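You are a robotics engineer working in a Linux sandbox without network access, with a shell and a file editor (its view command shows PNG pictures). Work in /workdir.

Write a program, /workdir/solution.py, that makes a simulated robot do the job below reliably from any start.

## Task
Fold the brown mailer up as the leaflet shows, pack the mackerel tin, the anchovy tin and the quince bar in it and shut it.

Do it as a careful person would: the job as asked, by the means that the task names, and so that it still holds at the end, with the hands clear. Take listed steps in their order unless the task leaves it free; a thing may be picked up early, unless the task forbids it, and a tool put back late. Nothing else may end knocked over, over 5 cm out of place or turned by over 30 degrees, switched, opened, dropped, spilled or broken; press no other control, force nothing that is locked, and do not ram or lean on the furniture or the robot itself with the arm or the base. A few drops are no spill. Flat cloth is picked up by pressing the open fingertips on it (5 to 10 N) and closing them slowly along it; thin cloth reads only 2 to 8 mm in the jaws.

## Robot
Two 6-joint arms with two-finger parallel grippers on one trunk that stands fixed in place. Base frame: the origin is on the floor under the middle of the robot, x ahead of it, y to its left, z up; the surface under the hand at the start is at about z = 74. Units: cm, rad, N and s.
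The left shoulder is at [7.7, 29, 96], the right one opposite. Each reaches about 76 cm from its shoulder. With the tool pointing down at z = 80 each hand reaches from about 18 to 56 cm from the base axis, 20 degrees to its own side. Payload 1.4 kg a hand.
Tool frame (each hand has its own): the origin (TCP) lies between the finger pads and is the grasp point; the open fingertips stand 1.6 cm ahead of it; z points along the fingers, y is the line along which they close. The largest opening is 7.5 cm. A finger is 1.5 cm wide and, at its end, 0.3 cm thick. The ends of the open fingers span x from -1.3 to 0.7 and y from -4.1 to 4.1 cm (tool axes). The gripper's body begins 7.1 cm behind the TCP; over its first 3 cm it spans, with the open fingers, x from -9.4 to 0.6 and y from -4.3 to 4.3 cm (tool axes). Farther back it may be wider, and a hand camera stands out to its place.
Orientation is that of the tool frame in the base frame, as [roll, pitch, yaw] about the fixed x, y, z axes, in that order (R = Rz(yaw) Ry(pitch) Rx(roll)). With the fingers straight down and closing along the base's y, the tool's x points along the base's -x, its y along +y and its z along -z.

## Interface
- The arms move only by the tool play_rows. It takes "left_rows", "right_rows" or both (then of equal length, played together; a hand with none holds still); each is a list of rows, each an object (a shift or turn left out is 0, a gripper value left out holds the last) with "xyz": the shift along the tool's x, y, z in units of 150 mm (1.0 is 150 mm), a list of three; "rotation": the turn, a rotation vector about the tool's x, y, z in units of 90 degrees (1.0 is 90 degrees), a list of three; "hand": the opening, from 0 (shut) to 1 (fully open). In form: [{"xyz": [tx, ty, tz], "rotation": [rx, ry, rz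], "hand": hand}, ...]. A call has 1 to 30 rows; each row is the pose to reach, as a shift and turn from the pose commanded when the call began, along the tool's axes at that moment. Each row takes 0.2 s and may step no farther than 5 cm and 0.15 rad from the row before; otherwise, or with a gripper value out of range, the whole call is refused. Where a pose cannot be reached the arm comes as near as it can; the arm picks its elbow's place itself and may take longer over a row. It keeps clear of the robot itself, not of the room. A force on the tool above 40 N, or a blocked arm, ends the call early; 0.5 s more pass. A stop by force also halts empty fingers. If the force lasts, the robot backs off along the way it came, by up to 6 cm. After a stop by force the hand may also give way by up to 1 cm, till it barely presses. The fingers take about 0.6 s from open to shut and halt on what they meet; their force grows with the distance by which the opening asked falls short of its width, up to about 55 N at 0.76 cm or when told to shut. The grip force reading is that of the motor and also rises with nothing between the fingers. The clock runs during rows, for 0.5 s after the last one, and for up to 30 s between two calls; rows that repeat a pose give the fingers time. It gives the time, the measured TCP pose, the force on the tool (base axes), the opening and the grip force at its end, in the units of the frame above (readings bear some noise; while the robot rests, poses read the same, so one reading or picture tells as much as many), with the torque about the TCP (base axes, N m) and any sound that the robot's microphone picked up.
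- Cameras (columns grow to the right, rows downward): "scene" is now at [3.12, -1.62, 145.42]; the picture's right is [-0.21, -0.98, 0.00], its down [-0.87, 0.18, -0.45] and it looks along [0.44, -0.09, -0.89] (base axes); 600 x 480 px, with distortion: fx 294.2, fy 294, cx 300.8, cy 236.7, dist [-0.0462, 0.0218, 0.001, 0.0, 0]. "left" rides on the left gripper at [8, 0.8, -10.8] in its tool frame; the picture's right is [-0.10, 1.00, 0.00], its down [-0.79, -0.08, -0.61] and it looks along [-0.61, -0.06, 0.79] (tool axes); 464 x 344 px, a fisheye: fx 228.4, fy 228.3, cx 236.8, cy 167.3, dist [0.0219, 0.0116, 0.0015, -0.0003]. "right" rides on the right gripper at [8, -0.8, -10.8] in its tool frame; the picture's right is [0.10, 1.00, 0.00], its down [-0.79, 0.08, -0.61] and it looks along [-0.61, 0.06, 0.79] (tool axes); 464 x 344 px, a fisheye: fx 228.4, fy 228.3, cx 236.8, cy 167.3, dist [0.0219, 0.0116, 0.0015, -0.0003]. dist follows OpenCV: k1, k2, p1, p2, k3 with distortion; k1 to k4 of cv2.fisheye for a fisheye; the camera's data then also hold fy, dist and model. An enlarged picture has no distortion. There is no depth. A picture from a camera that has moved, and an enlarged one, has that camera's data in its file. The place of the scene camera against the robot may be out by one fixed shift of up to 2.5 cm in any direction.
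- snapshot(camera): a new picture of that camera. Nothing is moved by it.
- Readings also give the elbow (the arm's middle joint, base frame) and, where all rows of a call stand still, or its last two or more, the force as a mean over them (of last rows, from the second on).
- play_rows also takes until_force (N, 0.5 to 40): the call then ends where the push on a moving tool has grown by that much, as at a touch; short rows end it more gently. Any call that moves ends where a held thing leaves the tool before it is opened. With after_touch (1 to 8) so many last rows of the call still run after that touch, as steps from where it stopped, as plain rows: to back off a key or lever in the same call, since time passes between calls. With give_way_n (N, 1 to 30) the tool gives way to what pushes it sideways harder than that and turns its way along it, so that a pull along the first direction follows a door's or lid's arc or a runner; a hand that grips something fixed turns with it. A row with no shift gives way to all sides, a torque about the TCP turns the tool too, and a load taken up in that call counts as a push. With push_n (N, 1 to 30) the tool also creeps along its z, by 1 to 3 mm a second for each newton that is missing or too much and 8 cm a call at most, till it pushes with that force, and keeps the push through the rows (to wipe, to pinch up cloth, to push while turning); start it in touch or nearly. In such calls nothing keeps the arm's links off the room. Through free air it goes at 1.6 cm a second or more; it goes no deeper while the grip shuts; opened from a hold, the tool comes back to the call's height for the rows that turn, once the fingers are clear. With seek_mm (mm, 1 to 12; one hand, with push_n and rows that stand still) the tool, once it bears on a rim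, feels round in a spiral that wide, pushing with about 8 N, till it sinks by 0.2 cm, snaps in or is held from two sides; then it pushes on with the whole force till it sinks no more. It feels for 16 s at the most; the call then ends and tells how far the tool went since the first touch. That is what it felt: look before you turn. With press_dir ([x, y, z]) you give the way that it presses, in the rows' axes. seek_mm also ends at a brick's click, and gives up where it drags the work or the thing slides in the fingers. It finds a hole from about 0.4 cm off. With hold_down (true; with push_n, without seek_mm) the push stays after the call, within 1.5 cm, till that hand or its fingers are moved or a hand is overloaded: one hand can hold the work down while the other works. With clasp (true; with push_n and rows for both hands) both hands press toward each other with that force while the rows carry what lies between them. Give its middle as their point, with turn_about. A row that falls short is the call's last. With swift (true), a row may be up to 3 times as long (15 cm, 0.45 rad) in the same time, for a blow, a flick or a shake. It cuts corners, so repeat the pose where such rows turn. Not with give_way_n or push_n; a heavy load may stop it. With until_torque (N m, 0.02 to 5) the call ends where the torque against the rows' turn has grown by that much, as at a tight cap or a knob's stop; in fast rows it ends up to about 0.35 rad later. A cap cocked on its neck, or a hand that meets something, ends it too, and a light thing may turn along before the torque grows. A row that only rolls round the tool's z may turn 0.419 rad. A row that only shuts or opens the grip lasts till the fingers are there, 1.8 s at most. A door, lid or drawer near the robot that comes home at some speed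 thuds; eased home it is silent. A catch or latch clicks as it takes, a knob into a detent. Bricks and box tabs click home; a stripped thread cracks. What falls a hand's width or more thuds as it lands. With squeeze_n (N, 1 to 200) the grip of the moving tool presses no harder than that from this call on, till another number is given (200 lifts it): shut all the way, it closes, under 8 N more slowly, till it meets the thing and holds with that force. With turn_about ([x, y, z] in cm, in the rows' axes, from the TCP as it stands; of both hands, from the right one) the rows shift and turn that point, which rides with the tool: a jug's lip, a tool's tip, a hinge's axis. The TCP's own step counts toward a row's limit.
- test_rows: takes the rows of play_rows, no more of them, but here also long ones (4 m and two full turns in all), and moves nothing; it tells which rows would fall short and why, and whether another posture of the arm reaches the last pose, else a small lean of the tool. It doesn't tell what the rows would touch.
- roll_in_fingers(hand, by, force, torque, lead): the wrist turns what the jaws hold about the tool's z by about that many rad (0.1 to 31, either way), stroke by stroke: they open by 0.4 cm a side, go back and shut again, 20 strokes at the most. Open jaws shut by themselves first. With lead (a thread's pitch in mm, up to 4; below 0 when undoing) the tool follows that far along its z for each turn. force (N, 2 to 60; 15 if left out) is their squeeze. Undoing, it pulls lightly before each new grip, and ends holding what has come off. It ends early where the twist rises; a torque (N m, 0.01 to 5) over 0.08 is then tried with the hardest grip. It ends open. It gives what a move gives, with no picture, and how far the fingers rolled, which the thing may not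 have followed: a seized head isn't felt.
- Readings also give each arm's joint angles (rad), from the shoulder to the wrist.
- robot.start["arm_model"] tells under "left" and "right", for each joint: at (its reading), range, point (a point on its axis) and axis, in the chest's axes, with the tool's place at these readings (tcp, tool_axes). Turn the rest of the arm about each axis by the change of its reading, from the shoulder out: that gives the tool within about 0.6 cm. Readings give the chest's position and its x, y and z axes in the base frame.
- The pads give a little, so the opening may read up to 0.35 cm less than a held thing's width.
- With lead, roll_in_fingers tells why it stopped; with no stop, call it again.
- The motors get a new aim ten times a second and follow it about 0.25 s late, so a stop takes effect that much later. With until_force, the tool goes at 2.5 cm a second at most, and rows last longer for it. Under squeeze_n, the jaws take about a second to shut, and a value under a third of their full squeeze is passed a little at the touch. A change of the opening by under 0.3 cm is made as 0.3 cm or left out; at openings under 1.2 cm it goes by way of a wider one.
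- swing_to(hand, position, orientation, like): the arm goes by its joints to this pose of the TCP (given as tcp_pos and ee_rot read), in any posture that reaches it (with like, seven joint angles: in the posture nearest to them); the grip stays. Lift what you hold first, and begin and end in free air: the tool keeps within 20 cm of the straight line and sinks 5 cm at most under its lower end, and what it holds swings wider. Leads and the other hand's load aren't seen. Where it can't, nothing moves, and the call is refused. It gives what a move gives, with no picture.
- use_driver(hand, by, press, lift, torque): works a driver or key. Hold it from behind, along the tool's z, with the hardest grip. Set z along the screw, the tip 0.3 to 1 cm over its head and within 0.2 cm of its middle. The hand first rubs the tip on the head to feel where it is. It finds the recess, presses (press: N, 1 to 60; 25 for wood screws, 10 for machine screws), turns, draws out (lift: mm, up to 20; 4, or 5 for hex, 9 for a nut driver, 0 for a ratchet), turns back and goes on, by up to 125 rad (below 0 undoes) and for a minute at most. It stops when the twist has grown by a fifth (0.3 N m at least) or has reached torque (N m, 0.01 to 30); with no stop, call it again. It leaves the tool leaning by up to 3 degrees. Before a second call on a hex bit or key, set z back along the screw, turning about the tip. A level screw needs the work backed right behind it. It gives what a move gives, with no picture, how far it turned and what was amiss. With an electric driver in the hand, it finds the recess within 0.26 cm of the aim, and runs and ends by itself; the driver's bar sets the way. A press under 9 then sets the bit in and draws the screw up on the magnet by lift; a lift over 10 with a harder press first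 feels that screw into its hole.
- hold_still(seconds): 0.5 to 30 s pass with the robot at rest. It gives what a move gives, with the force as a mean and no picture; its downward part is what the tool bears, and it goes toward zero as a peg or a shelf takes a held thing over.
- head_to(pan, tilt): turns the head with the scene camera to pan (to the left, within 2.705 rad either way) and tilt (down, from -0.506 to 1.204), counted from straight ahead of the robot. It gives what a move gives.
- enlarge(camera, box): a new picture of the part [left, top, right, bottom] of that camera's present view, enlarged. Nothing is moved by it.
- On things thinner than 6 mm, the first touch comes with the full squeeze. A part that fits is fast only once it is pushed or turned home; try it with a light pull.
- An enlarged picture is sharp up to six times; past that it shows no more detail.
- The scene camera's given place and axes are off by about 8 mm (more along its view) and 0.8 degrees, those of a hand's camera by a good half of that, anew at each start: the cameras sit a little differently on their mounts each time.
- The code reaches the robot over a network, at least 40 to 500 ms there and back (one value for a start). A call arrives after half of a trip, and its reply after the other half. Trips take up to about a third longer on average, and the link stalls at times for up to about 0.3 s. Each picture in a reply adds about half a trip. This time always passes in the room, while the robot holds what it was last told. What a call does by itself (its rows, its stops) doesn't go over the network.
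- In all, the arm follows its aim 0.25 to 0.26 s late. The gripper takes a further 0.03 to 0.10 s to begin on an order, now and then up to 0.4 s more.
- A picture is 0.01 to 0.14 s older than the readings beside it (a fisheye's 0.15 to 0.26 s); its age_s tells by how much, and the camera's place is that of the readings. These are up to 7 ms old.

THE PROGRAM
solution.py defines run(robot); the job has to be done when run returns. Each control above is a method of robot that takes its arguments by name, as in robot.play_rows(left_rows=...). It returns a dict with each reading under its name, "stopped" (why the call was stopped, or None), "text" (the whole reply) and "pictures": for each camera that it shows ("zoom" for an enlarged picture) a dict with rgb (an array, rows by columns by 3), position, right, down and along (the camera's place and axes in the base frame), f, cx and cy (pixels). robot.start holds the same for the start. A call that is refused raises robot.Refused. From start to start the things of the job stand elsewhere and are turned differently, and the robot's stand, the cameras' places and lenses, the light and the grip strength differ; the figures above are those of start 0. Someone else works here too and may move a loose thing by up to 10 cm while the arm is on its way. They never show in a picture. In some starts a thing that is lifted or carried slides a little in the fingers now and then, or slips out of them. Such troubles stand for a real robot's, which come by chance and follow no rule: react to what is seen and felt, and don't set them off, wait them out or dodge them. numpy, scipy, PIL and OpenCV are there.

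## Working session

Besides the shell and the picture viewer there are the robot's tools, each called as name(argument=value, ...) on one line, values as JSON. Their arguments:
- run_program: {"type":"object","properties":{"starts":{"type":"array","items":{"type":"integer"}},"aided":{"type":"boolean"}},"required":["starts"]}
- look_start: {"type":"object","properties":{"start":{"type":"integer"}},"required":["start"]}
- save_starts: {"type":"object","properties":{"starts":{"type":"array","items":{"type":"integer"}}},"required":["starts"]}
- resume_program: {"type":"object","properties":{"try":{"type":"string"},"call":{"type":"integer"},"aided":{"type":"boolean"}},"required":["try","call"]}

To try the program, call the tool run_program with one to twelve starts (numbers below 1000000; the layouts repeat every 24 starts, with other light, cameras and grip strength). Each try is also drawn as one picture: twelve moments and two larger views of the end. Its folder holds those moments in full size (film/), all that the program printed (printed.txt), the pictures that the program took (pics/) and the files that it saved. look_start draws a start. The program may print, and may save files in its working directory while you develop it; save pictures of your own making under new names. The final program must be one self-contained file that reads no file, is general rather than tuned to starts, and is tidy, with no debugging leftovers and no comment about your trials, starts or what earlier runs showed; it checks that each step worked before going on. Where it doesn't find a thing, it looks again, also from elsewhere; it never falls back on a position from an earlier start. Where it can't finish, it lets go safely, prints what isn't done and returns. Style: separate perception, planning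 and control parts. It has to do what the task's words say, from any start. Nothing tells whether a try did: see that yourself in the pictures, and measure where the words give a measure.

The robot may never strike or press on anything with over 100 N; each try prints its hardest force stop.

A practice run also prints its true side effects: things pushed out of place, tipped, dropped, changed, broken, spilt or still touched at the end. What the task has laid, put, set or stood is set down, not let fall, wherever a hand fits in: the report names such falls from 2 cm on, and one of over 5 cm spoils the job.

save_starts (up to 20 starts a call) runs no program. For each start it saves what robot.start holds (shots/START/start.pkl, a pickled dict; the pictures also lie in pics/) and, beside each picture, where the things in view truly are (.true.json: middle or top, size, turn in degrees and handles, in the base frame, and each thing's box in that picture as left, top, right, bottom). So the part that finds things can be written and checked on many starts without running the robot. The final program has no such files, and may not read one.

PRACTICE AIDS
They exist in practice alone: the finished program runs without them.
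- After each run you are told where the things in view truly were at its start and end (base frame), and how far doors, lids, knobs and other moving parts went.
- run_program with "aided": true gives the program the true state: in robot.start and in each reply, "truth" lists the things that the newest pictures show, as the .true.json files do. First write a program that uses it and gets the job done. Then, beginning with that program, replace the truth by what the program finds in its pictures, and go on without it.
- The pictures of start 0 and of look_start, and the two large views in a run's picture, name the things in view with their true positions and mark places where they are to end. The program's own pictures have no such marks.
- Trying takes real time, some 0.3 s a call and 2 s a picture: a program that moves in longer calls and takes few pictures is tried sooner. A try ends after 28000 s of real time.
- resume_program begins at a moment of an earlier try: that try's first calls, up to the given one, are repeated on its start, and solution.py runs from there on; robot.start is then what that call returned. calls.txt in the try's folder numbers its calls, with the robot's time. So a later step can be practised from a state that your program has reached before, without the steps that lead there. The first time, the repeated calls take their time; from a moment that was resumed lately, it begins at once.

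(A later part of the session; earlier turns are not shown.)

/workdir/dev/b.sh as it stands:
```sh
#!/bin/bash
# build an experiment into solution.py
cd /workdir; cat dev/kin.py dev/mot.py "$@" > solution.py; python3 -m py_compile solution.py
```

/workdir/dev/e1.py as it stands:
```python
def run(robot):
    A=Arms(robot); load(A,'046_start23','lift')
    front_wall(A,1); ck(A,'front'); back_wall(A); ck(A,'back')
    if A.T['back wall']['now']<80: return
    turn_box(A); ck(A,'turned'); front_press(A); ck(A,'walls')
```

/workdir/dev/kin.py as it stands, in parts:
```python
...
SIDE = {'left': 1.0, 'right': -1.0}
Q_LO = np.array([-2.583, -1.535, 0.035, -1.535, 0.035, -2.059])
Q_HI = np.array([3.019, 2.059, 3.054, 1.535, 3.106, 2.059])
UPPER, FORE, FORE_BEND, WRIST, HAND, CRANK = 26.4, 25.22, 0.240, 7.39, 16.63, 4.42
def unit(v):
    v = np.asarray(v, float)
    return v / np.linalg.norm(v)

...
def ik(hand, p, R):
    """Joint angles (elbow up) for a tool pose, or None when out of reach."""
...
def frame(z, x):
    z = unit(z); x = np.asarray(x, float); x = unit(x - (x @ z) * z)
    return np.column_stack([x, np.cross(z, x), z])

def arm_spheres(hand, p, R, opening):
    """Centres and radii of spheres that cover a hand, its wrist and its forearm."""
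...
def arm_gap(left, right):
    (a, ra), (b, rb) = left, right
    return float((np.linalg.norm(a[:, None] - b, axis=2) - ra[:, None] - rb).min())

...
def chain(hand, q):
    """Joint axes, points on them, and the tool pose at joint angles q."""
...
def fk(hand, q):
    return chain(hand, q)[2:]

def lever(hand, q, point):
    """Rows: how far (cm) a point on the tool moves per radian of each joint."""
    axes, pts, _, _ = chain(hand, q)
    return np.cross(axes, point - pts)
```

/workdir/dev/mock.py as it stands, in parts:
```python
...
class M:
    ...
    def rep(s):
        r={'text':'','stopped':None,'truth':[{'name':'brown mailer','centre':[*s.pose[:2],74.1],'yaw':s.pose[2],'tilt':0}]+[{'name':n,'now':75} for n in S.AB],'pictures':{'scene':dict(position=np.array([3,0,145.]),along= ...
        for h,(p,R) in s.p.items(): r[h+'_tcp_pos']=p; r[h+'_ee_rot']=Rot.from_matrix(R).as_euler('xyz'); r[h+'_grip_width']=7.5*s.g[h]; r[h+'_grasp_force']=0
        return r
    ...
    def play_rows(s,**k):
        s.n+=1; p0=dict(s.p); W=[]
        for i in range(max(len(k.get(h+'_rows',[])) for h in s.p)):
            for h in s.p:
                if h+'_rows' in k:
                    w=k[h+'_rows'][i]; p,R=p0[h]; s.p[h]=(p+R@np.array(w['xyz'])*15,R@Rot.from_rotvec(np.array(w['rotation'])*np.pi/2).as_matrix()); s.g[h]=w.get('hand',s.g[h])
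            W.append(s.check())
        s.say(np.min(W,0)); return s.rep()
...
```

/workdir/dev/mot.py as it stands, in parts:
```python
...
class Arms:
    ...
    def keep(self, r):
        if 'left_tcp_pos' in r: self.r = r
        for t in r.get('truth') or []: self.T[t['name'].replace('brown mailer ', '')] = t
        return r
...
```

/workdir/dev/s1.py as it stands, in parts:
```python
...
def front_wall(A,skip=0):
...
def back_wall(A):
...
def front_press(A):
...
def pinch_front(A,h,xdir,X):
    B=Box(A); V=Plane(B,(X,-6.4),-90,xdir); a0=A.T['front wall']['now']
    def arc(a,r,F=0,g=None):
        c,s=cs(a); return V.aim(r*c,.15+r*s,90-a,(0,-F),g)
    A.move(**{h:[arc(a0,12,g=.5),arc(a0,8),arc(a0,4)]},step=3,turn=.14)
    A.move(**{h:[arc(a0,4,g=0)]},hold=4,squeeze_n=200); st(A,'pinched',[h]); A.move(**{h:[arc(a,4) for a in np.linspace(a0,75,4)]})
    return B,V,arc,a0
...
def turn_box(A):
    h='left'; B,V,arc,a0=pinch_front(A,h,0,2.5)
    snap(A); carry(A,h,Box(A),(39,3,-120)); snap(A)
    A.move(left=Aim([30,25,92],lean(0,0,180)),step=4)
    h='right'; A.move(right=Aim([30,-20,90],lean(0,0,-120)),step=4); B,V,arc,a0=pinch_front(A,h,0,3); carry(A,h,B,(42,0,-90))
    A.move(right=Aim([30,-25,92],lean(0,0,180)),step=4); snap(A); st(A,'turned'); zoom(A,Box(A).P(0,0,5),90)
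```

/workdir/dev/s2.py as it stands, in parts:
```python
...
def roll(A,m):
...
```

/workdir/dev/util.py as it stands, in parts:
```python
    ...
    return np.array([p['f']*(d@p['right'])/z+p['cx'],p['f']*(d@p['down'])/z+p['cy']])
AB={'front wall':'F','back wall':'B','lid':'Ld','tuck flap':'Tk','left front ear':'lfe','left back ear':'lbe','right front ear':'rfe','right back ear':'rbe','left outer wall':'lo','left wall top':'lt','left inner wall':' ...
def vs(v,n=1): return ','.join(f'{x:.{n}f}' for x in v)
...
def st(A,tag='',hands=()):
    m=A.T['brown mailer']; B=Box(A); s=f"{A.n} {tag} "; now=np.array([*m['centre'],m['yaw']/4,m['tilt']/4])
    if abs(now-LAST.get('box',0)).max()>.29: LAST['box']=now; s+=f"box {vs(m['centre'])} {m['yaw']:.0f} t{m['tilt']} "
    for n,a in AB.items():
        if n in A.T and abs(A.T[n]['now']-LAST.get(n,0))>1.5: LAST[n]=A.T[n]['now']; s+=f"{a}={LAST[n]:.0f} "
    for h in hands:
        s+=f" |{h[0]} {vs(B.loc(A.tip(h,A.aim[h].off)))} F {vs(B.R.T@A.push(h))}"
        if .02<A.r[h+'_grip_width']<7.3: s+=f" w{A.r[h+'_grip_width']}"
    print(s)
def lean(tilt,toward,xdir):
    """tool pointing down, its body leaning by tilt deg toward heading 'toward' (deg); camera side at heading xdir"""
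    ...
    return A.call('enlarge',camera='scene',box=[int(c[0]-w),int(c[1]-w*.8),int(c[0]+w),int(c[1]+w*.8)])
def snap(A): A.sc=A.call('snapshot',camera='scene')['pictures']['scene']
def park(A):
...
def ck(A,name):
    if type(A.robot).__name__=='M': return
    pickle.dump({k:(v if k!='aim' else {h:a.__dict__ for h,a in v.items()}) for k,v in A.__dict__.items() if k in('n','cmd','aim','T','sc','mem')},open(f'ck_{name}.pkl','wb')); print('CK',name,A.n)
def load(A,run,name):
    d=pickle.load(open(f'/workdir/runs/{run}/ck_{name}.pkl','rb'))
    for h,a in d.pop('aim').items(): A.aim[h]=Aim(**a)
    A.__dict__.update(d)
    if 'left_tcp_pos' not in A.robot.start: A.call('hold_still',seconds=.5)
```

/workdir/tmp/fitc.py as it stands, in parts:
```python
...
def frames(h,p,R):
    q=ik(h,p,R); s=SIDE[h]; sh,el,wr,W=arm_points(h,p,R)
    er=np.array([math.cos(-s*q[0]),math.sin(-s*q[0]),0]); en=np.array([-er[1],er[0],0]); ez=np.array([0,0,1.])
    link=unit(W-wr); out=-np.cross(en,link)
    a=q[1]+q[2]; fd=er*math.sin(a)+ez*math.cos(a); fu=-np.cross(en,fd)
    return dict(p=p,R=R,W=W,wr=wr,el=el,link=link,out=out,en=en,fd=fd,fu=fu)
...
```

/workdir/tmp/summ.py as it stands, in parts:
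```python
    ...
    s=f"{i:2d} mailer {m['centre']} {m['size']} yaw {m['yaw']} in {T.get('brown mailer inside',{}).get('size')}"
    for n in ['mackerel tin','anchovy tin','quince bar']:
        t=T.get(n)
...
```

View /workdir/tmp/m.png

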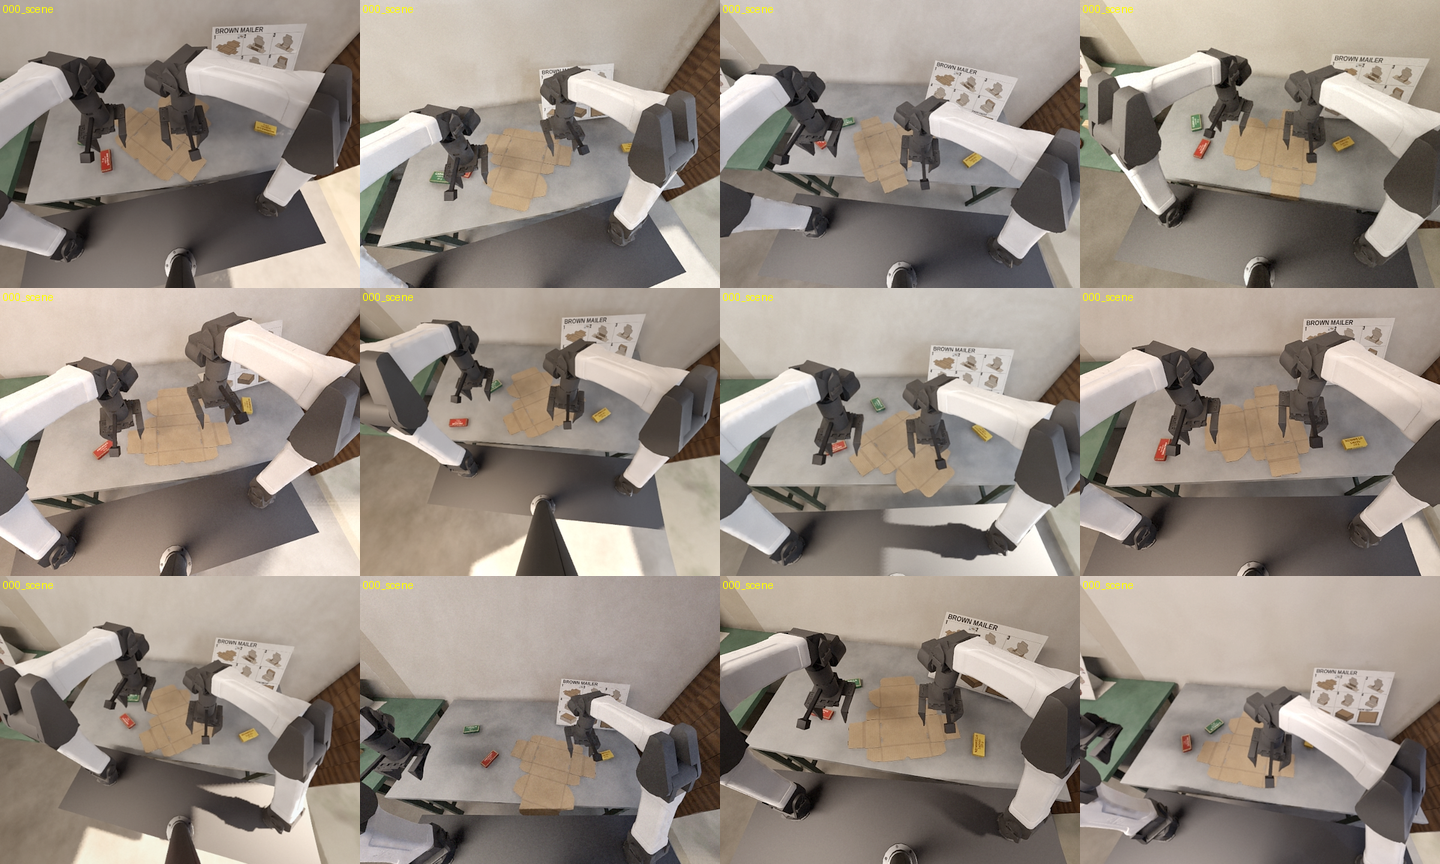

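```bash
cd /workdir
cat > dev/model.py <<'E'
TABLE, CARD = 74.0, 0.3

def mailer_panels():
    """name: (parent, a point of the crease, the crease's axis, outline), all on the flat blank."""
    def both(half): return half + [(-x, y) for x, y in half[::-1]]
    panels = {
        'base': (None, (0, 0), (1, 0), both([(10.33, -6.4), (10.33, 6.4)])),
        'front': ('base', (0, -6.4), (-1, 0), both([(10, -12.66), (10, -6.4)])),
        'back': ('base', (0, 6.4), (1, 0), both([(10, 6.4), (10, 12.69)])),
        'lid': ('back', (0, 12.69), (1, 0), both([(9.2, 12.69), (9.2, 25.13)])),
        'flap': ('lid', (0, 25.13), (1, 0), both([(8.8, 25.13), (8.8, 29.2), (8.3, 30.5), (7, 31)])),
    }
    ear = [(10, 6.75), (15.95, 6.75), (15.95, 11), (13.4, 12.3), (10, 12.5)]
    wing = [(9.2, 13), (11.3, 13.5), (13.05, 14.7), (14.25, 16.5), (14.65, 18.6), (14.65, 22.8), (9.2, 24.7)]
    for side, m in (('right', 1), ('left', -1)):
        for name, parent, outline in (
                ('front ear', 'front', [(x, -y) for x, y in ear[::-1]]), ('back ear', 'back', ear), ('wing', 'lid', wing),
                ('outer', 'base', [(10.33, -6.55), (16.63, -6.55), (16.63, 6.55), (10.33, 6.55)]),
                ('top', side + ' outer', [(16.63, -6.55), (17.3, -6.55), (17.3, 6.55), (16.63, 6.55)]),
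                ('inner', side + ' top', [(17.3, -6.15), (23.5, -5.85), (23.5, 5.85), (17.3, 6.15)])):
            panels[f'{side} {name}'] = (parent, (m * outline[0][0], 0), (0, -m), [(m * x, y) for x, y in outline[::m]])
    return panels
PANELS = mailer_panels()
E
cat > dev/sim.py <<'E'
"""Local MuJoCo copy of the cell (approximate). Robot(seed,pose,angles) emulates the robot interface."""
import sys,math,json,copy,numpy as np,mujoco,cv2
from scipy.spatial import ConvexHull
exec(open('/workdir/dev/kin.py').read()); exec(open('/workdir/dev/model.py').read())
TRUE={'front':'front wall','back':'back wall','lid':'lid','flap':'tuck flap'}
for s_ in('left','right'): TRUE.update({s_+' front ear':s_+' front ear',s_+' back ear':s_+' back ear',s_+' wing':s_+' lid wing',s_+' outer':s_+' outer wall',s_+' top':s_+' wall top',s_+' inner':s_+' inner wall'})
ITEMS={'mackerel tin':((10,5.4,2),.13,(40,140,60)),'anchovy tin':((10,4.6,1.8),.07,(200,50,40)),'quince bar':((9.6,4.4,1.8),.09,(220,190,40))}
def v(a,k=.01): return ' '.join(f'{x*k:.6g}' for x in np.ravel(a))
def layout(n):
    out={}
    for cam in('scene','left','right'):
        d=json.load(open(f'/workdir/shots/{n%24}/pics/000_{cam}.true.json')); 
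        for t in (d if isinstance(d,list) else d['things']):
            if t['name'] in ITEMS or t['name']=='brown mailer': out[t['name']]=(*t['centre'][:2],t['yaw'])
    for k,p in (('mackerel tin',(60,45,20)),('anchovy tin',(40,48,70)),('quince bar',(45,-45,0))): out.setdefault(k,p)
    return out
def collision_outline(n):
    o=np.array(PANELS[n][3],float)
    if n.endswith(('outer','top')): o[:,1]=np.clip(o[:,1],-6.55,6.55)
    if n.endswith('ear'): o[:,1]=np.sign(o[:,1])*np.maximum(abs(o[:,1]),6.76)
    if n.endswith('outer'): o[:,0]=np.sign(o[:,0])*np.where(abs(o[:,0])<11,10.24,abs(o[:,0])-.1)
    if n.endswith('inner'): o[:,0]=np.sign(o[:,0])*np.clip(abs(o[:,0]),17.4,23.42)
    if n=='base': o[:,0]=np.clip(o[:,0],-9.9,9.9)
    if n in('front','back'): o[:,1]=np.sign(o[:,1])*np.minimum(abs(o[:,1]),12.6)
    return o
def build(rng,mu):
    assets=[]; act=[]
    def mesh(name,pts): assets.append(f'<mesh name="{name}" vertex="{v(pts)}"/>'); return f'type="mesh" mesh="{name}" name="{name}"'
    def panel(n):
        par,pt,ax,_=PANELS[n]; o=collision_outline(n)-pt; pp=PANELS[par][1] if par else (0,0)
        j='<freejoint name="box"/>' if not par else f'<joint name="{n}" axis="{ax[0]} {ax[1]} 0" armature="3e-5" damping="{.00025*hinge_len(n)}" solreffriction=".004 1" solimpfriction=".999 .9999 .001" range="{"-90 95" if n.endswith(("top","inner")) else "-175 178"}" solreflimit=".004 1" solimplimit=".99 .999 .001"/>'
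        g=mesh(n,[(x,y,z) for x,y in o for z in(-.149,.149)])
        return f'<body name="{n}" pos="{v([pt[0]-pp[0],pt[1]-pp[1],0])}">{j}<geom {g} density="170" friction=".45" rgba=".8 .63 .42 1"/>'+''.join(panel(c) for c in PANELS if PANELS[c][0]==n)+'</body>'
    def arm(h):
        s=SIDE[h]; c=2 if s>0 else 4; G=f'contype="{c}" conaffinity="1" rgba=".3 .3 .32 1"'; fr=np.array([.5,1,1,.09,.09,.09])*rng.uniform(.8,1.25,6)
        J=lambda i,ax,ref=0:f'<joint name="{h}{i}" axis="{v(ax,1)}" ref="{ref}" armature="{.03 if i<3 else .003}" damping="{5 if i<3 else .7}" frictionloss="{fr[i]}" solreffriction=".004 1" solimpfriction=".999 .9999 .001"/>'
        for i in range(6): act.append(f'<position name="{h}{i}" joint="{h}{i}" kp="{80 if i<3 else 10}"/>')
        F=''
        for k in(1,-1):
            tip=[(.5,0,1.6),(-.6,0,1.6),(.5,.25,1.6),(-.6,.25,1.6),(.6,0,-1.4),(-3.5,0,-1.4),(.6,.75,-1.4),(-3.5,.5,-1.4)]
            mid=[(.6,0,-1.4),(-3.5,0,-1.4),(.6,.75,-1.4),(-3.5,.5,-1.4),(.6,0.1,-5.6),(.6,2.3,-5.6),(-7.5,.1,-5.6),(-7.5,1.6,-5.6)]
            F+=f'<body name="{h}f{k}" gravcomp="1"><joint name="{h}f{k}" type="slide" axis="0 {k} 0" range="0 .0376" armature="1" damping="150"/>'
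            for nm,P in(('tip',tip),('mid',mid)): F+=f'<geom {mesh(f"{h} {nm}{k}",np.array(P)*[1,k,1])} {G} mass=".02" friction="{mu}" priority="1"/>'
            F+=f'<geom name="{h} root{k}" type="box" pos="{v([-4.35,k*1.25,-6.35])}" size="{v([4.95,1.15,.75])}" {G} mass=".02"/></body>'
        act.append(f'<position name="{h}g" joint="{h}f1" kp="29000" forcerange="-110 110"/>')
        return f'''<body pos="{v([6,30*s,96])}" gravcomp="1">{J(0,[0,0,-s])}<geom size=".03" mass=".5" contype="0" conaffinity="0" group="3"/>
<body pos=".02 0 0" gravcomp="1">{J(1,[0,1,0])}<geom name="{h} upper" type="capsule" fromto="0 0 0 0 0 .264" size=".03" mass="1.2" {G}/>
<body pos="0 0 .264" gravcomp="1">{J(2,[0,1,0])}<geom name="{h} fore" type="capsule" fromto="-.06 0 .025 -.06 0 .215" size=".033" mass="1" {G}/>
<body pos="{v([-FORE*math.sin(FORE_BEND),0,FORE*math.cos(FORE_BEND)])}" gravcomp="1">{J(3,[0,1,0])}<geom name="{h} wrist" size=".045" mass=".3" {G}/><geom name="{h} link" type="capsule" fromto="-.029 0 0 -.041 0 .074" size=".028" mass=".1" {G}/><geom name="{h} knob" type="capsule" fromto="-.009 0 .087 -.069 0 .087" size=".031" mass=".1" {G}/>
<body pos="0 0 {WRIST/100}" gravcomp="1">{J(4,[-s,0,0],90)}<geom size=".02" mass=".3" contype="0" conaffinity="0" group="3"/>
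<body gravcomp="1">{J(5,[0,0,-s])}<geom size=".02" mass=".1" contype="0" conaffinity="0" group="3"/><body name="{h}" pos="{v([CRANK,0,HAND])}" quat="1 0 0 .001" gravcomp="1">
<geom name="{h} body" type="box" pos="{v([-4.4,0,-8.15])}" size="{v([4.7,4.3,1.05])}" mass=".2" {G}/><geom name="{h} motor" type="cylinder" fromto="{v([-4.4,0,-9.2,-4.4,0,-18])}" size=".029" mass=".3" {G}/>
<geom name="{h} cam" type="box" pos="{v([8,.8*s,-10.8])}" size=".012 .012 .012" mass=".02" {G}/><geom name="{h} stalk" type="capsule" fromto="{v([8,.8*s,-10.8,-1,0,-11.3])}" size=".007" mass=".02" {G}/>{F}'''+'</body>'*7
    W=panel('base')+arm('left')+arm('right')
    for n,(sz,m,col) in ITEMS.items(): W+=f'<body name="{n}"><freejoint name="{n}"/><geom name="{n}" type="box" size="{v(sz,.005)}" mass="{m}" friction=".45" rgba="{v(col,1/255)} 1"/></body>'
    return f'''<mujoco><option timestep=".002" integrator="implicitfast" cone="elliptic" impratio="10"><flag multiccd="enable"/></option>
<default><geom solref=".004 1" solimp=".99 .999 .0003"/></default><asset>{''.join(assets)}</asset><worldbody>
<geom name="table" type="plane" pos="0 0 .74" size="2 2 .1" friction=".5" group="3"/><geom name="plate" type="box" pos="0 0 .87" size=".208 .5 .004" group="3"/>{W}</worldbody>
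<equality>{''.join(f'<joint joint1="{h}f1" joint2="{h}f-1" solref=".004 1" solimp=".99 .999 .001"/>' for h in SIDE)}</equality><actuator>{''.join(act)}</actuator></mujoco>'''
def hinge_len(n): return 20 if n in('front','back') else 18 if n in('lid','flap') else 5.8 if n.endswith('ear') else 11.7 if n.endswith('wing') else 12.8
class Robot:
    local=True
    class Refused(Exception): pass
    def __init__(s,seed=0,pose=None,bent={},err=1.,items=None,latched=()):
        rng=s.rng=np.random.default_rng(seed); s.mu=rng.uniform(.6,.9) if err else .7
        s.m=m=mujoco.MjModel.from_xml_string(build(rng,s.mu)); s.d=d=mujoco.MjData(m); s.err={}
        for h in SIDE:
            e=rng.normal(0,.2,3)*err; r=unit(rng.normal(size=3))*math.radians(rng.uniform(2,5))*err; s.err[h]=(e,r)
            m.body(h).pos[:]+=e/100; m.body(h).quat[:]=np.roll(Rot.from_rotvec(r).as_quat(),1)
        L=layout(seed); L.update(items or {})
        if pose is not None: L['brown mailer']=pose
        for n,p in L.items():
            a=math.radians(p[2])/2; d.joint('box' if n=='brown mailer' else n).qpos[:]=[p[0]/100,p[1]/100,.74+(ITEMS[n][0][2]/200 if n in ITEMS else .0015),math.cos(a),0,0,math.sin(a)]
        s.N=list(TRUE); s.ji=np.array([m.joint(n).id for n in s.N]); s.qi=m.jnt_qposadr[s.ji]; s.di=m.jnt_dofadr[s.ji]
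        s.len=np.array([hinge_len(n) for n in s.N])*(rng.uniform(.8,1.25) if err else 1)
        s.keep=np.array([.58 if PANELS[n][2][0] else .52 for n in s.N])+(rng.uniform(-.02,.02) if err else 0)
        s.hi=np.zeros(len(s.N)); s.lo=s.hi.copy(); s.set=s.hi.copy(); s.latched=set(latched); s.sound=''
        for n,(top,now) in bent.items(): i=s.N.index(n); s.hi[i]=max(top,0); s.lo[i]=min(top,0); s.set[i]=np.sign(top)*s.keep[i]*(abs(top)-11); d.qpos[s.qi[i]]=math.radians(now)
        s.qa={h:np.array([m.joint(f'{h}{i}').qposadr[0] for i in range(6)]) for h in SIDE}; s.ca={h:m.actuator(h+'0').id for h in SIDE}
        s.cmd={h:(np.array([28,32*SIDE[h],97.]),frame([0,0,-1],[-1,0,0])) for h in SIDE}; s.q={h:ik(h,*s.cmd[h]) for h in SIDE}; s.g={h:1. for h in SIDE}
        for h in SIDE:
            d.qpos[s.qa[h]]=s.q[h]; d.ctrl[s.ca[h]+6]=.0375
            for k in(1,-1): d.joint(f'{h}f{k}').qpos=.0375
        s.hits={}; s.frames=[]; s.worst=0; s.run(.5); s.start=s.reply()
    def creases(s):
        m=s.m; a=np.degrees(s.d.qpos[s.qi]); s.hi=np.maximum(s.hi,a); s.lo=np.minimum(s.lo,a)
        top=np.maximum(np.maximum(s.hi,-s.lo),11); el=top-s.keep*(top-11); s.set=np.clip(s.set,a-el,a+el)
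        M=s.len*(.9+.6*np.exp(-(top-11)/25))/100; k=M/np.radians(el); ref=s.set.copy()
        for h in SIDE:
            i=[s.N.index(f'{h} {p}') for p in('outer','top','inner')]
            if h not in s.latched and abs(a[i[0]]-90)<5 and a[i[1]]>70 and abs(a[i].sum()-270)<5: s.latched.add(h); s.sound='heard: a click'
            if h in s.latched: k[i]=3; ref[i]=90
        m.jnt_stiffness[s.ji]=k; m.qpos_spring[s.qi]=np.radians(ref); m.dof_frictionloss[s.di]=s.len*.0011
    def force(s,h):
        q=s.d.qpos[s.qa[h]]; J=lever(h,q,fk(h,q)[0])/100; A=np.hstack([J,chain(h,q)[0]])
        return -np.linalg.solve(A,np.array([80,80,80,10,10,10])*(s.d.ctrl[s.ca[h]:s.ca[h]+6]-q)-np.array([5,5,5,.7,.7,.7])*s.d.qvel[s.m.jnt_dofadr[[s.m.joint(f'{h}{i}').id for i in range(6)]]])[:3]
    def run(s,T,to={},g={}):
        n=max(1,round(T/.02)); q0=dict(s.q); d=s.d
        s.g.update(g)
        for i in range(1,n+1):
            for h in SIDE:
                c=s.ca[h]; d.ctrl[c:c+6]=q0[h]+(to.get(h,q0[h])-q0[h])*i/n; d.ctrl[c+6]+=min(.00125,max(-.00125,(s.g[h]*.0375 if s.g[h]>0 else -.003)-d.ctrl[c+6]))
            s.creases(); mujoco.mj_step(s.m,d,10)
        s.q.update(to); f=np.zeros(6); now={}
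        for i,c in enumerate(d.contact):
            a,b=s.m.geom(c.geom1),s.m.geom(c.geom2)
            if a.name=='table' and b.contype[0]==1: continue
            mujoco.mj_contactForce(s.m,d,i,f); k=tuple(x.name for x in sorted((a,b),key=lambda x:-x.contype[0])); now[k]=now.get(k,0)+f[0]
        s.now=now
        for k,x in now.items(): s.hits[k]=max(s.hits.get(k,0),x)
    def angles(s): return dict(zip(s.N,np.degrees(s.d.qpos[s.qi])))
    def place(s,n):
        b=s.d.body(n); return b.xpos*100,b.xmat.reshape(3,3).copy()
    def reply(s,text='',stopped=None):
        r={'text':text+'\n'+s.sound,'stopped':stopped,'clock':s.d.time,'truth':[],'pictures':{'scene':dict(position=np.array([3,0,145.]),along=np.array([.44,0,-.89]),right=np.array([0,-1,0]),down=np.array([-.89,0,-.44]),f=294,cx=300,cy=240)}}; s.sound=''
        for n in ['base',*ITEMS]:
            p,R=s.place(n); r['truth'].append({'name':'brown mailer' if n=='base' else n,'centre':list(p),'yaw':math.degrees(math.atan2(R[1,0],R[0,0])),'tilt':round(math.degrees(math.acos(min(1,R[2,2]))))})
        r['truth']+=[{'name':TRUE[n],'now':a} for n,a in s.angles().items()]
        for h in SIDE:
            p,R=fk(h,s.d.qpos[s.qa[h]]); r[h+'_tcp_pos']=list(p); r[h+'_ee_rot']=list(Rot.from_matrix(R).as_euler('xyz')); r[h+'_force']=list(s.force(h))
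            r[h+'_grip_width']=round(max(0,s.d.joint(h+'f1').qpos[0]*200-.03),2); r[h+'_grasp_force']=abs(s.d.actuator(h+'g').force[0])/2
        return r
    def play_rows(s,squeeze_n=None,**k):
        rows={h:k[h+'_rows'] for h in SIDE if h+'_rows' in k}; p0=dict(s.cmd); text=''; plan=[]; g=dict(s.g); cmd=dict(s.cmd)
        for i in range(len(next(iter(rows.values())))):
            to={}; new=dict(cmd); why=''
            for h,w in rows.items():
                p,R=p0[h]; w=w[i]; new[h]=(p+R@np.array(w['xyz'])*15,R@Rot.from_rotvec(np.array(w['rotation'])*np.pi/2).as_matrix()); g[h]=w.get('hand',g[h])
                b=rows[h][i-1] if i else {'xyz':[0]*3,'rotation':[0]*3}
                if np.linalg.norm(np.subtract(w['xyz'],b['xyz']))*15>5 or (Rot.from_rotvec(np.array(b['rotation'])*np.pi/2).inv()*Rot.from_rotvec(np.array(w['rotation'])*np.pi/2)).magnitude()>.15 or not 0<=g[h]<=1: raise s.Refused(f'row {i} too long')
                to[h]=ik(h,*new[h])
                if to[h] is None or (to[h]<Q_LO-.01).any() or (to[h]>Q_HI+.01).any(): why=f'{h} hand out of reach row {i} {new[h][0].round(1)} {None if to[h] is None else to[h].round(2)}'
            if not why:
                sp=[arm_spheres(h,*new[h],g[h]) for h in SIDE]
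                if arm_gap(*sp)<.5: why=f'hand out of reach row {i}: would meet the other arm'
                if min(map(plate_gap,sp))<.5: why=f'hand out of reach row {i}: would meet the plate'
            if why: text=text or why; to={}
            else: cmd=new
            plan.append((to,dict(g),cmd))
        for h in rows:
            if squeeze_n: s.m.actuator(h+'g').forcerange[:]=(-2*min(55,squeeze_n),110)
        for to,g,cmd in plan:
            still=all(abs(q-s.q[h]).max()<1e-6 for h,q in to.items()); dg=max(abs(g[h]-s.g[h]) for h in SIDE)
            s.run(max(.2,.6*dg+.1) if still else .2,to,g); s.cmd=cmd; f=max(np.linalg.norm(s.force(h)) for h in rows); s.worst=max(s.worst,f)
            if f>40: s.run(.5); return s.reply(text,f'force {f:.0f}')
        s.run(.3); return s.reply(text)
    def swing_to(s,hand,position,orientation,**k):
        c=(np.array(position),Rot.from_euler('xyz',orientation).as_matrix()); q=ik(hand,*c)
        if q is None: raise s.Refused('swing')
        s.run(2,{hand:q}); s.cmd[hand]=c; s.run(.3); return s.reply()
    def hold_still(s,seconds): s.run(seconds); return s.reply()
    def snapshot(s,**k): return s.reply()
    enlarge=head_to=snapshot
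    def touched(s,least=.3,now=False):
        H=s.now if now else s.hits; sh=lambda n:n.replace('left ','l.').replace('right ','r.')
        t=' '.join(f'{sh(a)}>{sh(b)}:{f:.0f}' for (a,b),f in H.items() if f>least and (now or (s.m.geom(a).contype[0]>1 and 'tip' not in a))); s.hits={}; return t
    def view(s,tag='',az=200,el=35,at=None,scale=9,size=(400,320)):
        m,d=s.m,s.d; at=s.place('base')[0]+[0,0,6] if at is None else np.array(at,float); az,el=math.radians(az),math.radians(el)
        w=np.array([math.cos(az)*math.cos(el),math.sin(az)*math.cos(el),math.sin(el)]); r=np.array([-math.sin(az),math.cos(az),0]); C=np.array([r,-np.cross(w,r),w])
        im=np.full((size[1],size[0],3),225,np.uint8); Z=np.full(im.shape[:2],-1e9); ID=np.zeros(im.shape[:2],np.int16); light=unit([.3,-.5,.8])
        for i in range(m.ngeom):
            if m.geom_group[i]==3 or m.geom(i).name.endswith(('upper','fore')): continue
            t,z=m.geom_type[i],m.geom_size[i]; ring=np.array([(math.cos(a),math.sin(a),0) for a in np.arange(10)*math.pi/5])
            if t==7: k=m.geom_dataid[i]; P=m.mesh_vert[m.mesh_vertadr[k]:][:m.mesh_vertnum[k]]
            elif t==6: P=np.array([(a,b,c) for a in(1,-1) for b in(1,-1) for c in(1,-1)])*z
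            elif t==5: P=np.vstack([ring*z[0]+[0,0,k*z[1]] for k in(1,-1)])
            else: P=np.vstack([ring*z[0]*c+[0,0,k*((z[1] if t==3 else 0)+z[0]*e)] for k in(1,-1) for c,e in((1,.01),(.7,.7),(.1,1))])
            P=((P@d.geom_xmat[i].reshape(3,3).T+d.geom_xpos[i])*100-at)@C.T*scale+[size[0]/2,size[1]/2,0]; H=ConvexHull(P)
            for f,e in zip(H.simplices,H.equations):
                if e[2]<.02: continue
                k=np.zeros(Z.shape,np.uint8); cv2.fillConvexPoly(k,(P[f,:2]*16).astype(np.int32),1,shift=4); y,x=np.nonzero(k)
                zz=np.clip(-(e[0]*x+e[1]*y+e[3])/e[2],P[f,2].min(),P[f,2].max()); o=zz>Z[y,x]; y,x=y[o],x[o]; Z[y,x]=zz[o]; ID[y,x]=i; im[y,x]=np.clip(m.geom_rgba[i,:3]*(190+110*(e[:3]@light)),0,255)
        im[1:,1:][(ID[1:,1:]!=ID[:-1,1:])|(ID[1:,1:]!=ID[1:,:-1])]=30
        cv2.putText(im,str(tag),(3,14),0,.5,(0,0,200)); s.frames.append(im)
    def film(s,path='/workdir/tmp/m.png',cols=4):
        F=s.frames+[s.frames[0]*0]*(-len(s.frames)%cols); cv2.imwrite(path,np.vstack([np.hstack(F[i:i+cols]) for i in range(0,len(F),cols)])[...,::-1])
E
python3 - <<'E'
s=open('/workdir/dev/util.py').read()
s=s.replace("    print(s)\n","    if getattr(type(A.robot),'local',0):\n        s+='  '+A.robot.touched()\n        if FILM: A.robot.view(f'{A.n} {tag}'[:30],**FILM)\n    print(s)\nFILM={}\n").replace("if type(A.robot).__name__=='M': return","if type(A.robot).__name__=='M' or hasattr(type(A.robot),'local'): return")
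open('/workdir/dev/util.py','w').write(s)
E
sed -i 's/A.move(left=Aim(\[30,25,92\]/A.move(left=Aim([30,33,92]/' dev/s1.py
dev/b.sh dev/util.py dev/s1.py dev/s2.py dev/e1.py
cat > tmp/t1.py <<'E'
import sys,time; sys.path[:0]=['/workdir','/workdir/dev']
import sim; from solution import *
r=sim.Robot(23,(39,14,180),err=0); A=Arms(r); FILM.update(az=160,scale=6); t=time.time()
try: snap(A); front_wall(A); back_wall(A); turn_box(A); front_press(A)
finally: print(time.time()-t,r.d.time); r.film(cols=6)
E
python3 tmp/t1.py
```

```text
8 lift u0 0.1 z0.1,0.1 end r19.1 a51/54 box 39.0,11.7,79.1 180 t50 F=4 B=49  |l 2.5,-8.1,14.9 F 0.4,7.0,-3.6  
9 rel box 39.0,13.8,76.0 -180 t16 F=0 B=16   
10 under  |l 2.3,-10.0,2.9 F -0.3,0.3,0.2  
11 free  |l 2.4,-10.0,2.9 F -0.3,0.3,0.2  
12 pinched box 39.1,14.2,75.4 -179 t11 F=30 B=18  |l 2.7,-8.3,4.3 F 0.2,-2.4,-2.1 w0.26  l.mid1>front:24 l.mid-1>front:25
14 90 box 39.2,15.5,74.2 -179 t0 F=110  |l 2.7,-5.5,2.6 F -0.8,-2.1,-0.4 w0.26  l.mid1>front:27 l.mid-1>front:37
15 rel box 39.1,15.1,74.1 -180 t0 F=51   l.mid1>front:19 l.mid-1>front:19
18 held   
19 under   
20 75 B=70 Ld=6  |r 1.7,12.6,20.2 F 0.2,-1.2,-0.1  r.mid1>flap:1
22 138 B=138 Ld=-7 Tk=-2 lbe=-2 rbe=-2  |r 1.0,2.0,4.5 F 0.4,-2.4,-10.1  l.link>flap:3
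23 away F=54 B=140 Ld=0 Tk=-1 lbe=-5 rbe=-6  |r 1.0,1.8,4.2 F 0.5,-1.7,-8.9  l.link>flap:1 l.body>lid:4 l.body>flap:3
24 145 B=162 lbe=-42 rbe=-42  |r 1.0,0.7,2.2 F 0.6,1.9,-8.7  
  !reach right [37.6 12.9 78.3] None
  !reach right [37.6 13.  78.2] None
  !reach right [37.6 13.1 78.1] None
  !reach right [37.6 13.1 78.1] None
  !reach right [37.6 13.1 78.1] None
7.8067591190338135 48.38000000001316Traceback (most recent call last):
  File "/workdir/tmp/t1.py", line 4, in <module>
    try: snap(A); front_wall(A); back_wall(A); turn_box(A); front_press(A)
                                 ~~~~~~~~~^^^
  File "/workdir/solution.py", line 350, in back_wall
    A.move(**{h:[arc(a,5.2,4,N)]},step=.6,hold=2); st(A,a,[h])
    ~~~~~~^^^^^^^^^^^^^^^^^^^^^^^^^^^^^^^^^^^^^^^
  File "/workdir/solution.py", line 182, in move
    r = self.call('play_rows', **args, **kw)
  File "/workdir/solution.py", line 138, in call
    r = self.keep(getattr(self.robot, name)(**k))
                  ~~~~~~~~~~~~~~~~~~~~~~~~~^^^^^
  File "/workdir/dev/sim.py", line 130, in play_rows
    if np.linalg.norm(np.subtract(w['xyz'],b['xyz']))*15>5 or (Rot.from_rotvec(np.array(b['rotation'])*np.pi/2).inv()*Rot.from_rotvec(np.array(w['rotation'])*np.pi/2)).magnitude()>.15 or not 0<=g[h]<=1: raise s.Refused(f'row {i} too long')
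                                                                                                                                                                                                           ^^^^^^^^^^^^^^^^^^^^^^^^^^^^^^^^^^^^
sim.Robot.Refused: row 6 too long
```

```bash
cd /workdir; sed -i 's/abs(o\[:,0\])<11,10.24/abs(o[:,0])<11,10.16/; s/abs(o\[:,1\]),6.76)/abs(o[:,1]),6.75)/' dev/sim.py; sed -i 's/(39,14,180)/(39,10,180)/' tmp/t1.py; python3 tmp/t1.py 2>&1 | tail -n +11 | cut -c1-200 | grep -v '^  *[~^F]'
```

```text
22 138 B=137 Ld=-6 Tk=-2 lbe=-2 rbe=-2  |r 1.0,2.1,4.5 F 0.4,-2.7,-10.5  l.link>flap:1
23 away box 39.3,11.2,74.2 180 t0 F=55 B=139 Ld=0 Tk=-1 lbe=-4 rbe=-4 lo=2 ro=2  |r 1.0,2.0,4.3 F 0.5,-2.0,-9.2  l.link>flap:1 l.body>flap:3
24 145 B=141 lbe=-10 rbe=-10  |r 1.0,1.8,4.1 F 0.3,-1.9,-15.4  
25 155 F=52 B=165 Ld=-4 lbe=-68 rbe=-68 lo=0 ro=0  |r 1.0,0.6,1.9 F 0.3,0.9,-12.7  
26 165  |r 1.0,0.6,1.8 F 0.3,0.3,-17.6  
27 rel B=99 Ld=-0 lbe=-34 rbe=-34   
30 pinched box 39.2,11.5,74.3 180 t1 B=89 lbe=-30 rbe=-30  |l 2.2,-8.7,3.4 F -0.2,0.7,-0.2 w0.07  
34 carried box 39.2,3.1,74.1 -120 t0 F=64   
39 pinched  |r 2.8,-8.4,4.2 F -0.1,0.6,-1.5 w0.25  
42 carried box 41.9,-0.2,74.1 -90 t0   
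44 turned   
48 held B=86   
50 135 F=127  |r 5.9,-3.4,4.6 F -0.1,3.9,-7.0  l.mid-1>front:12
51 145 F=137  |r 5.9,-3.1,3.7 F 0.0,3.5,-16.6  l.mid-1>front:12
52 155 F=141 lfe=-7 rfe=-7 lo=3 ro=3  |r 5.9,-2.9,3.4 F -0.2,4.1,-22.0  l.mid-1>front:11
53 165 F=147 lfe=-18 rfe=-20 lo=7 ro=6  |r 5.9,-2.6,3.0 F -0.4,4.3,-26.7  l.mid-1>front:10
54 rel box 42.1,-0.1,74.1 -89 t0 F=87 lfe=-8 rfe=-8 lo=0 ro=0   
17.12411642074585 103.6199999999399
```

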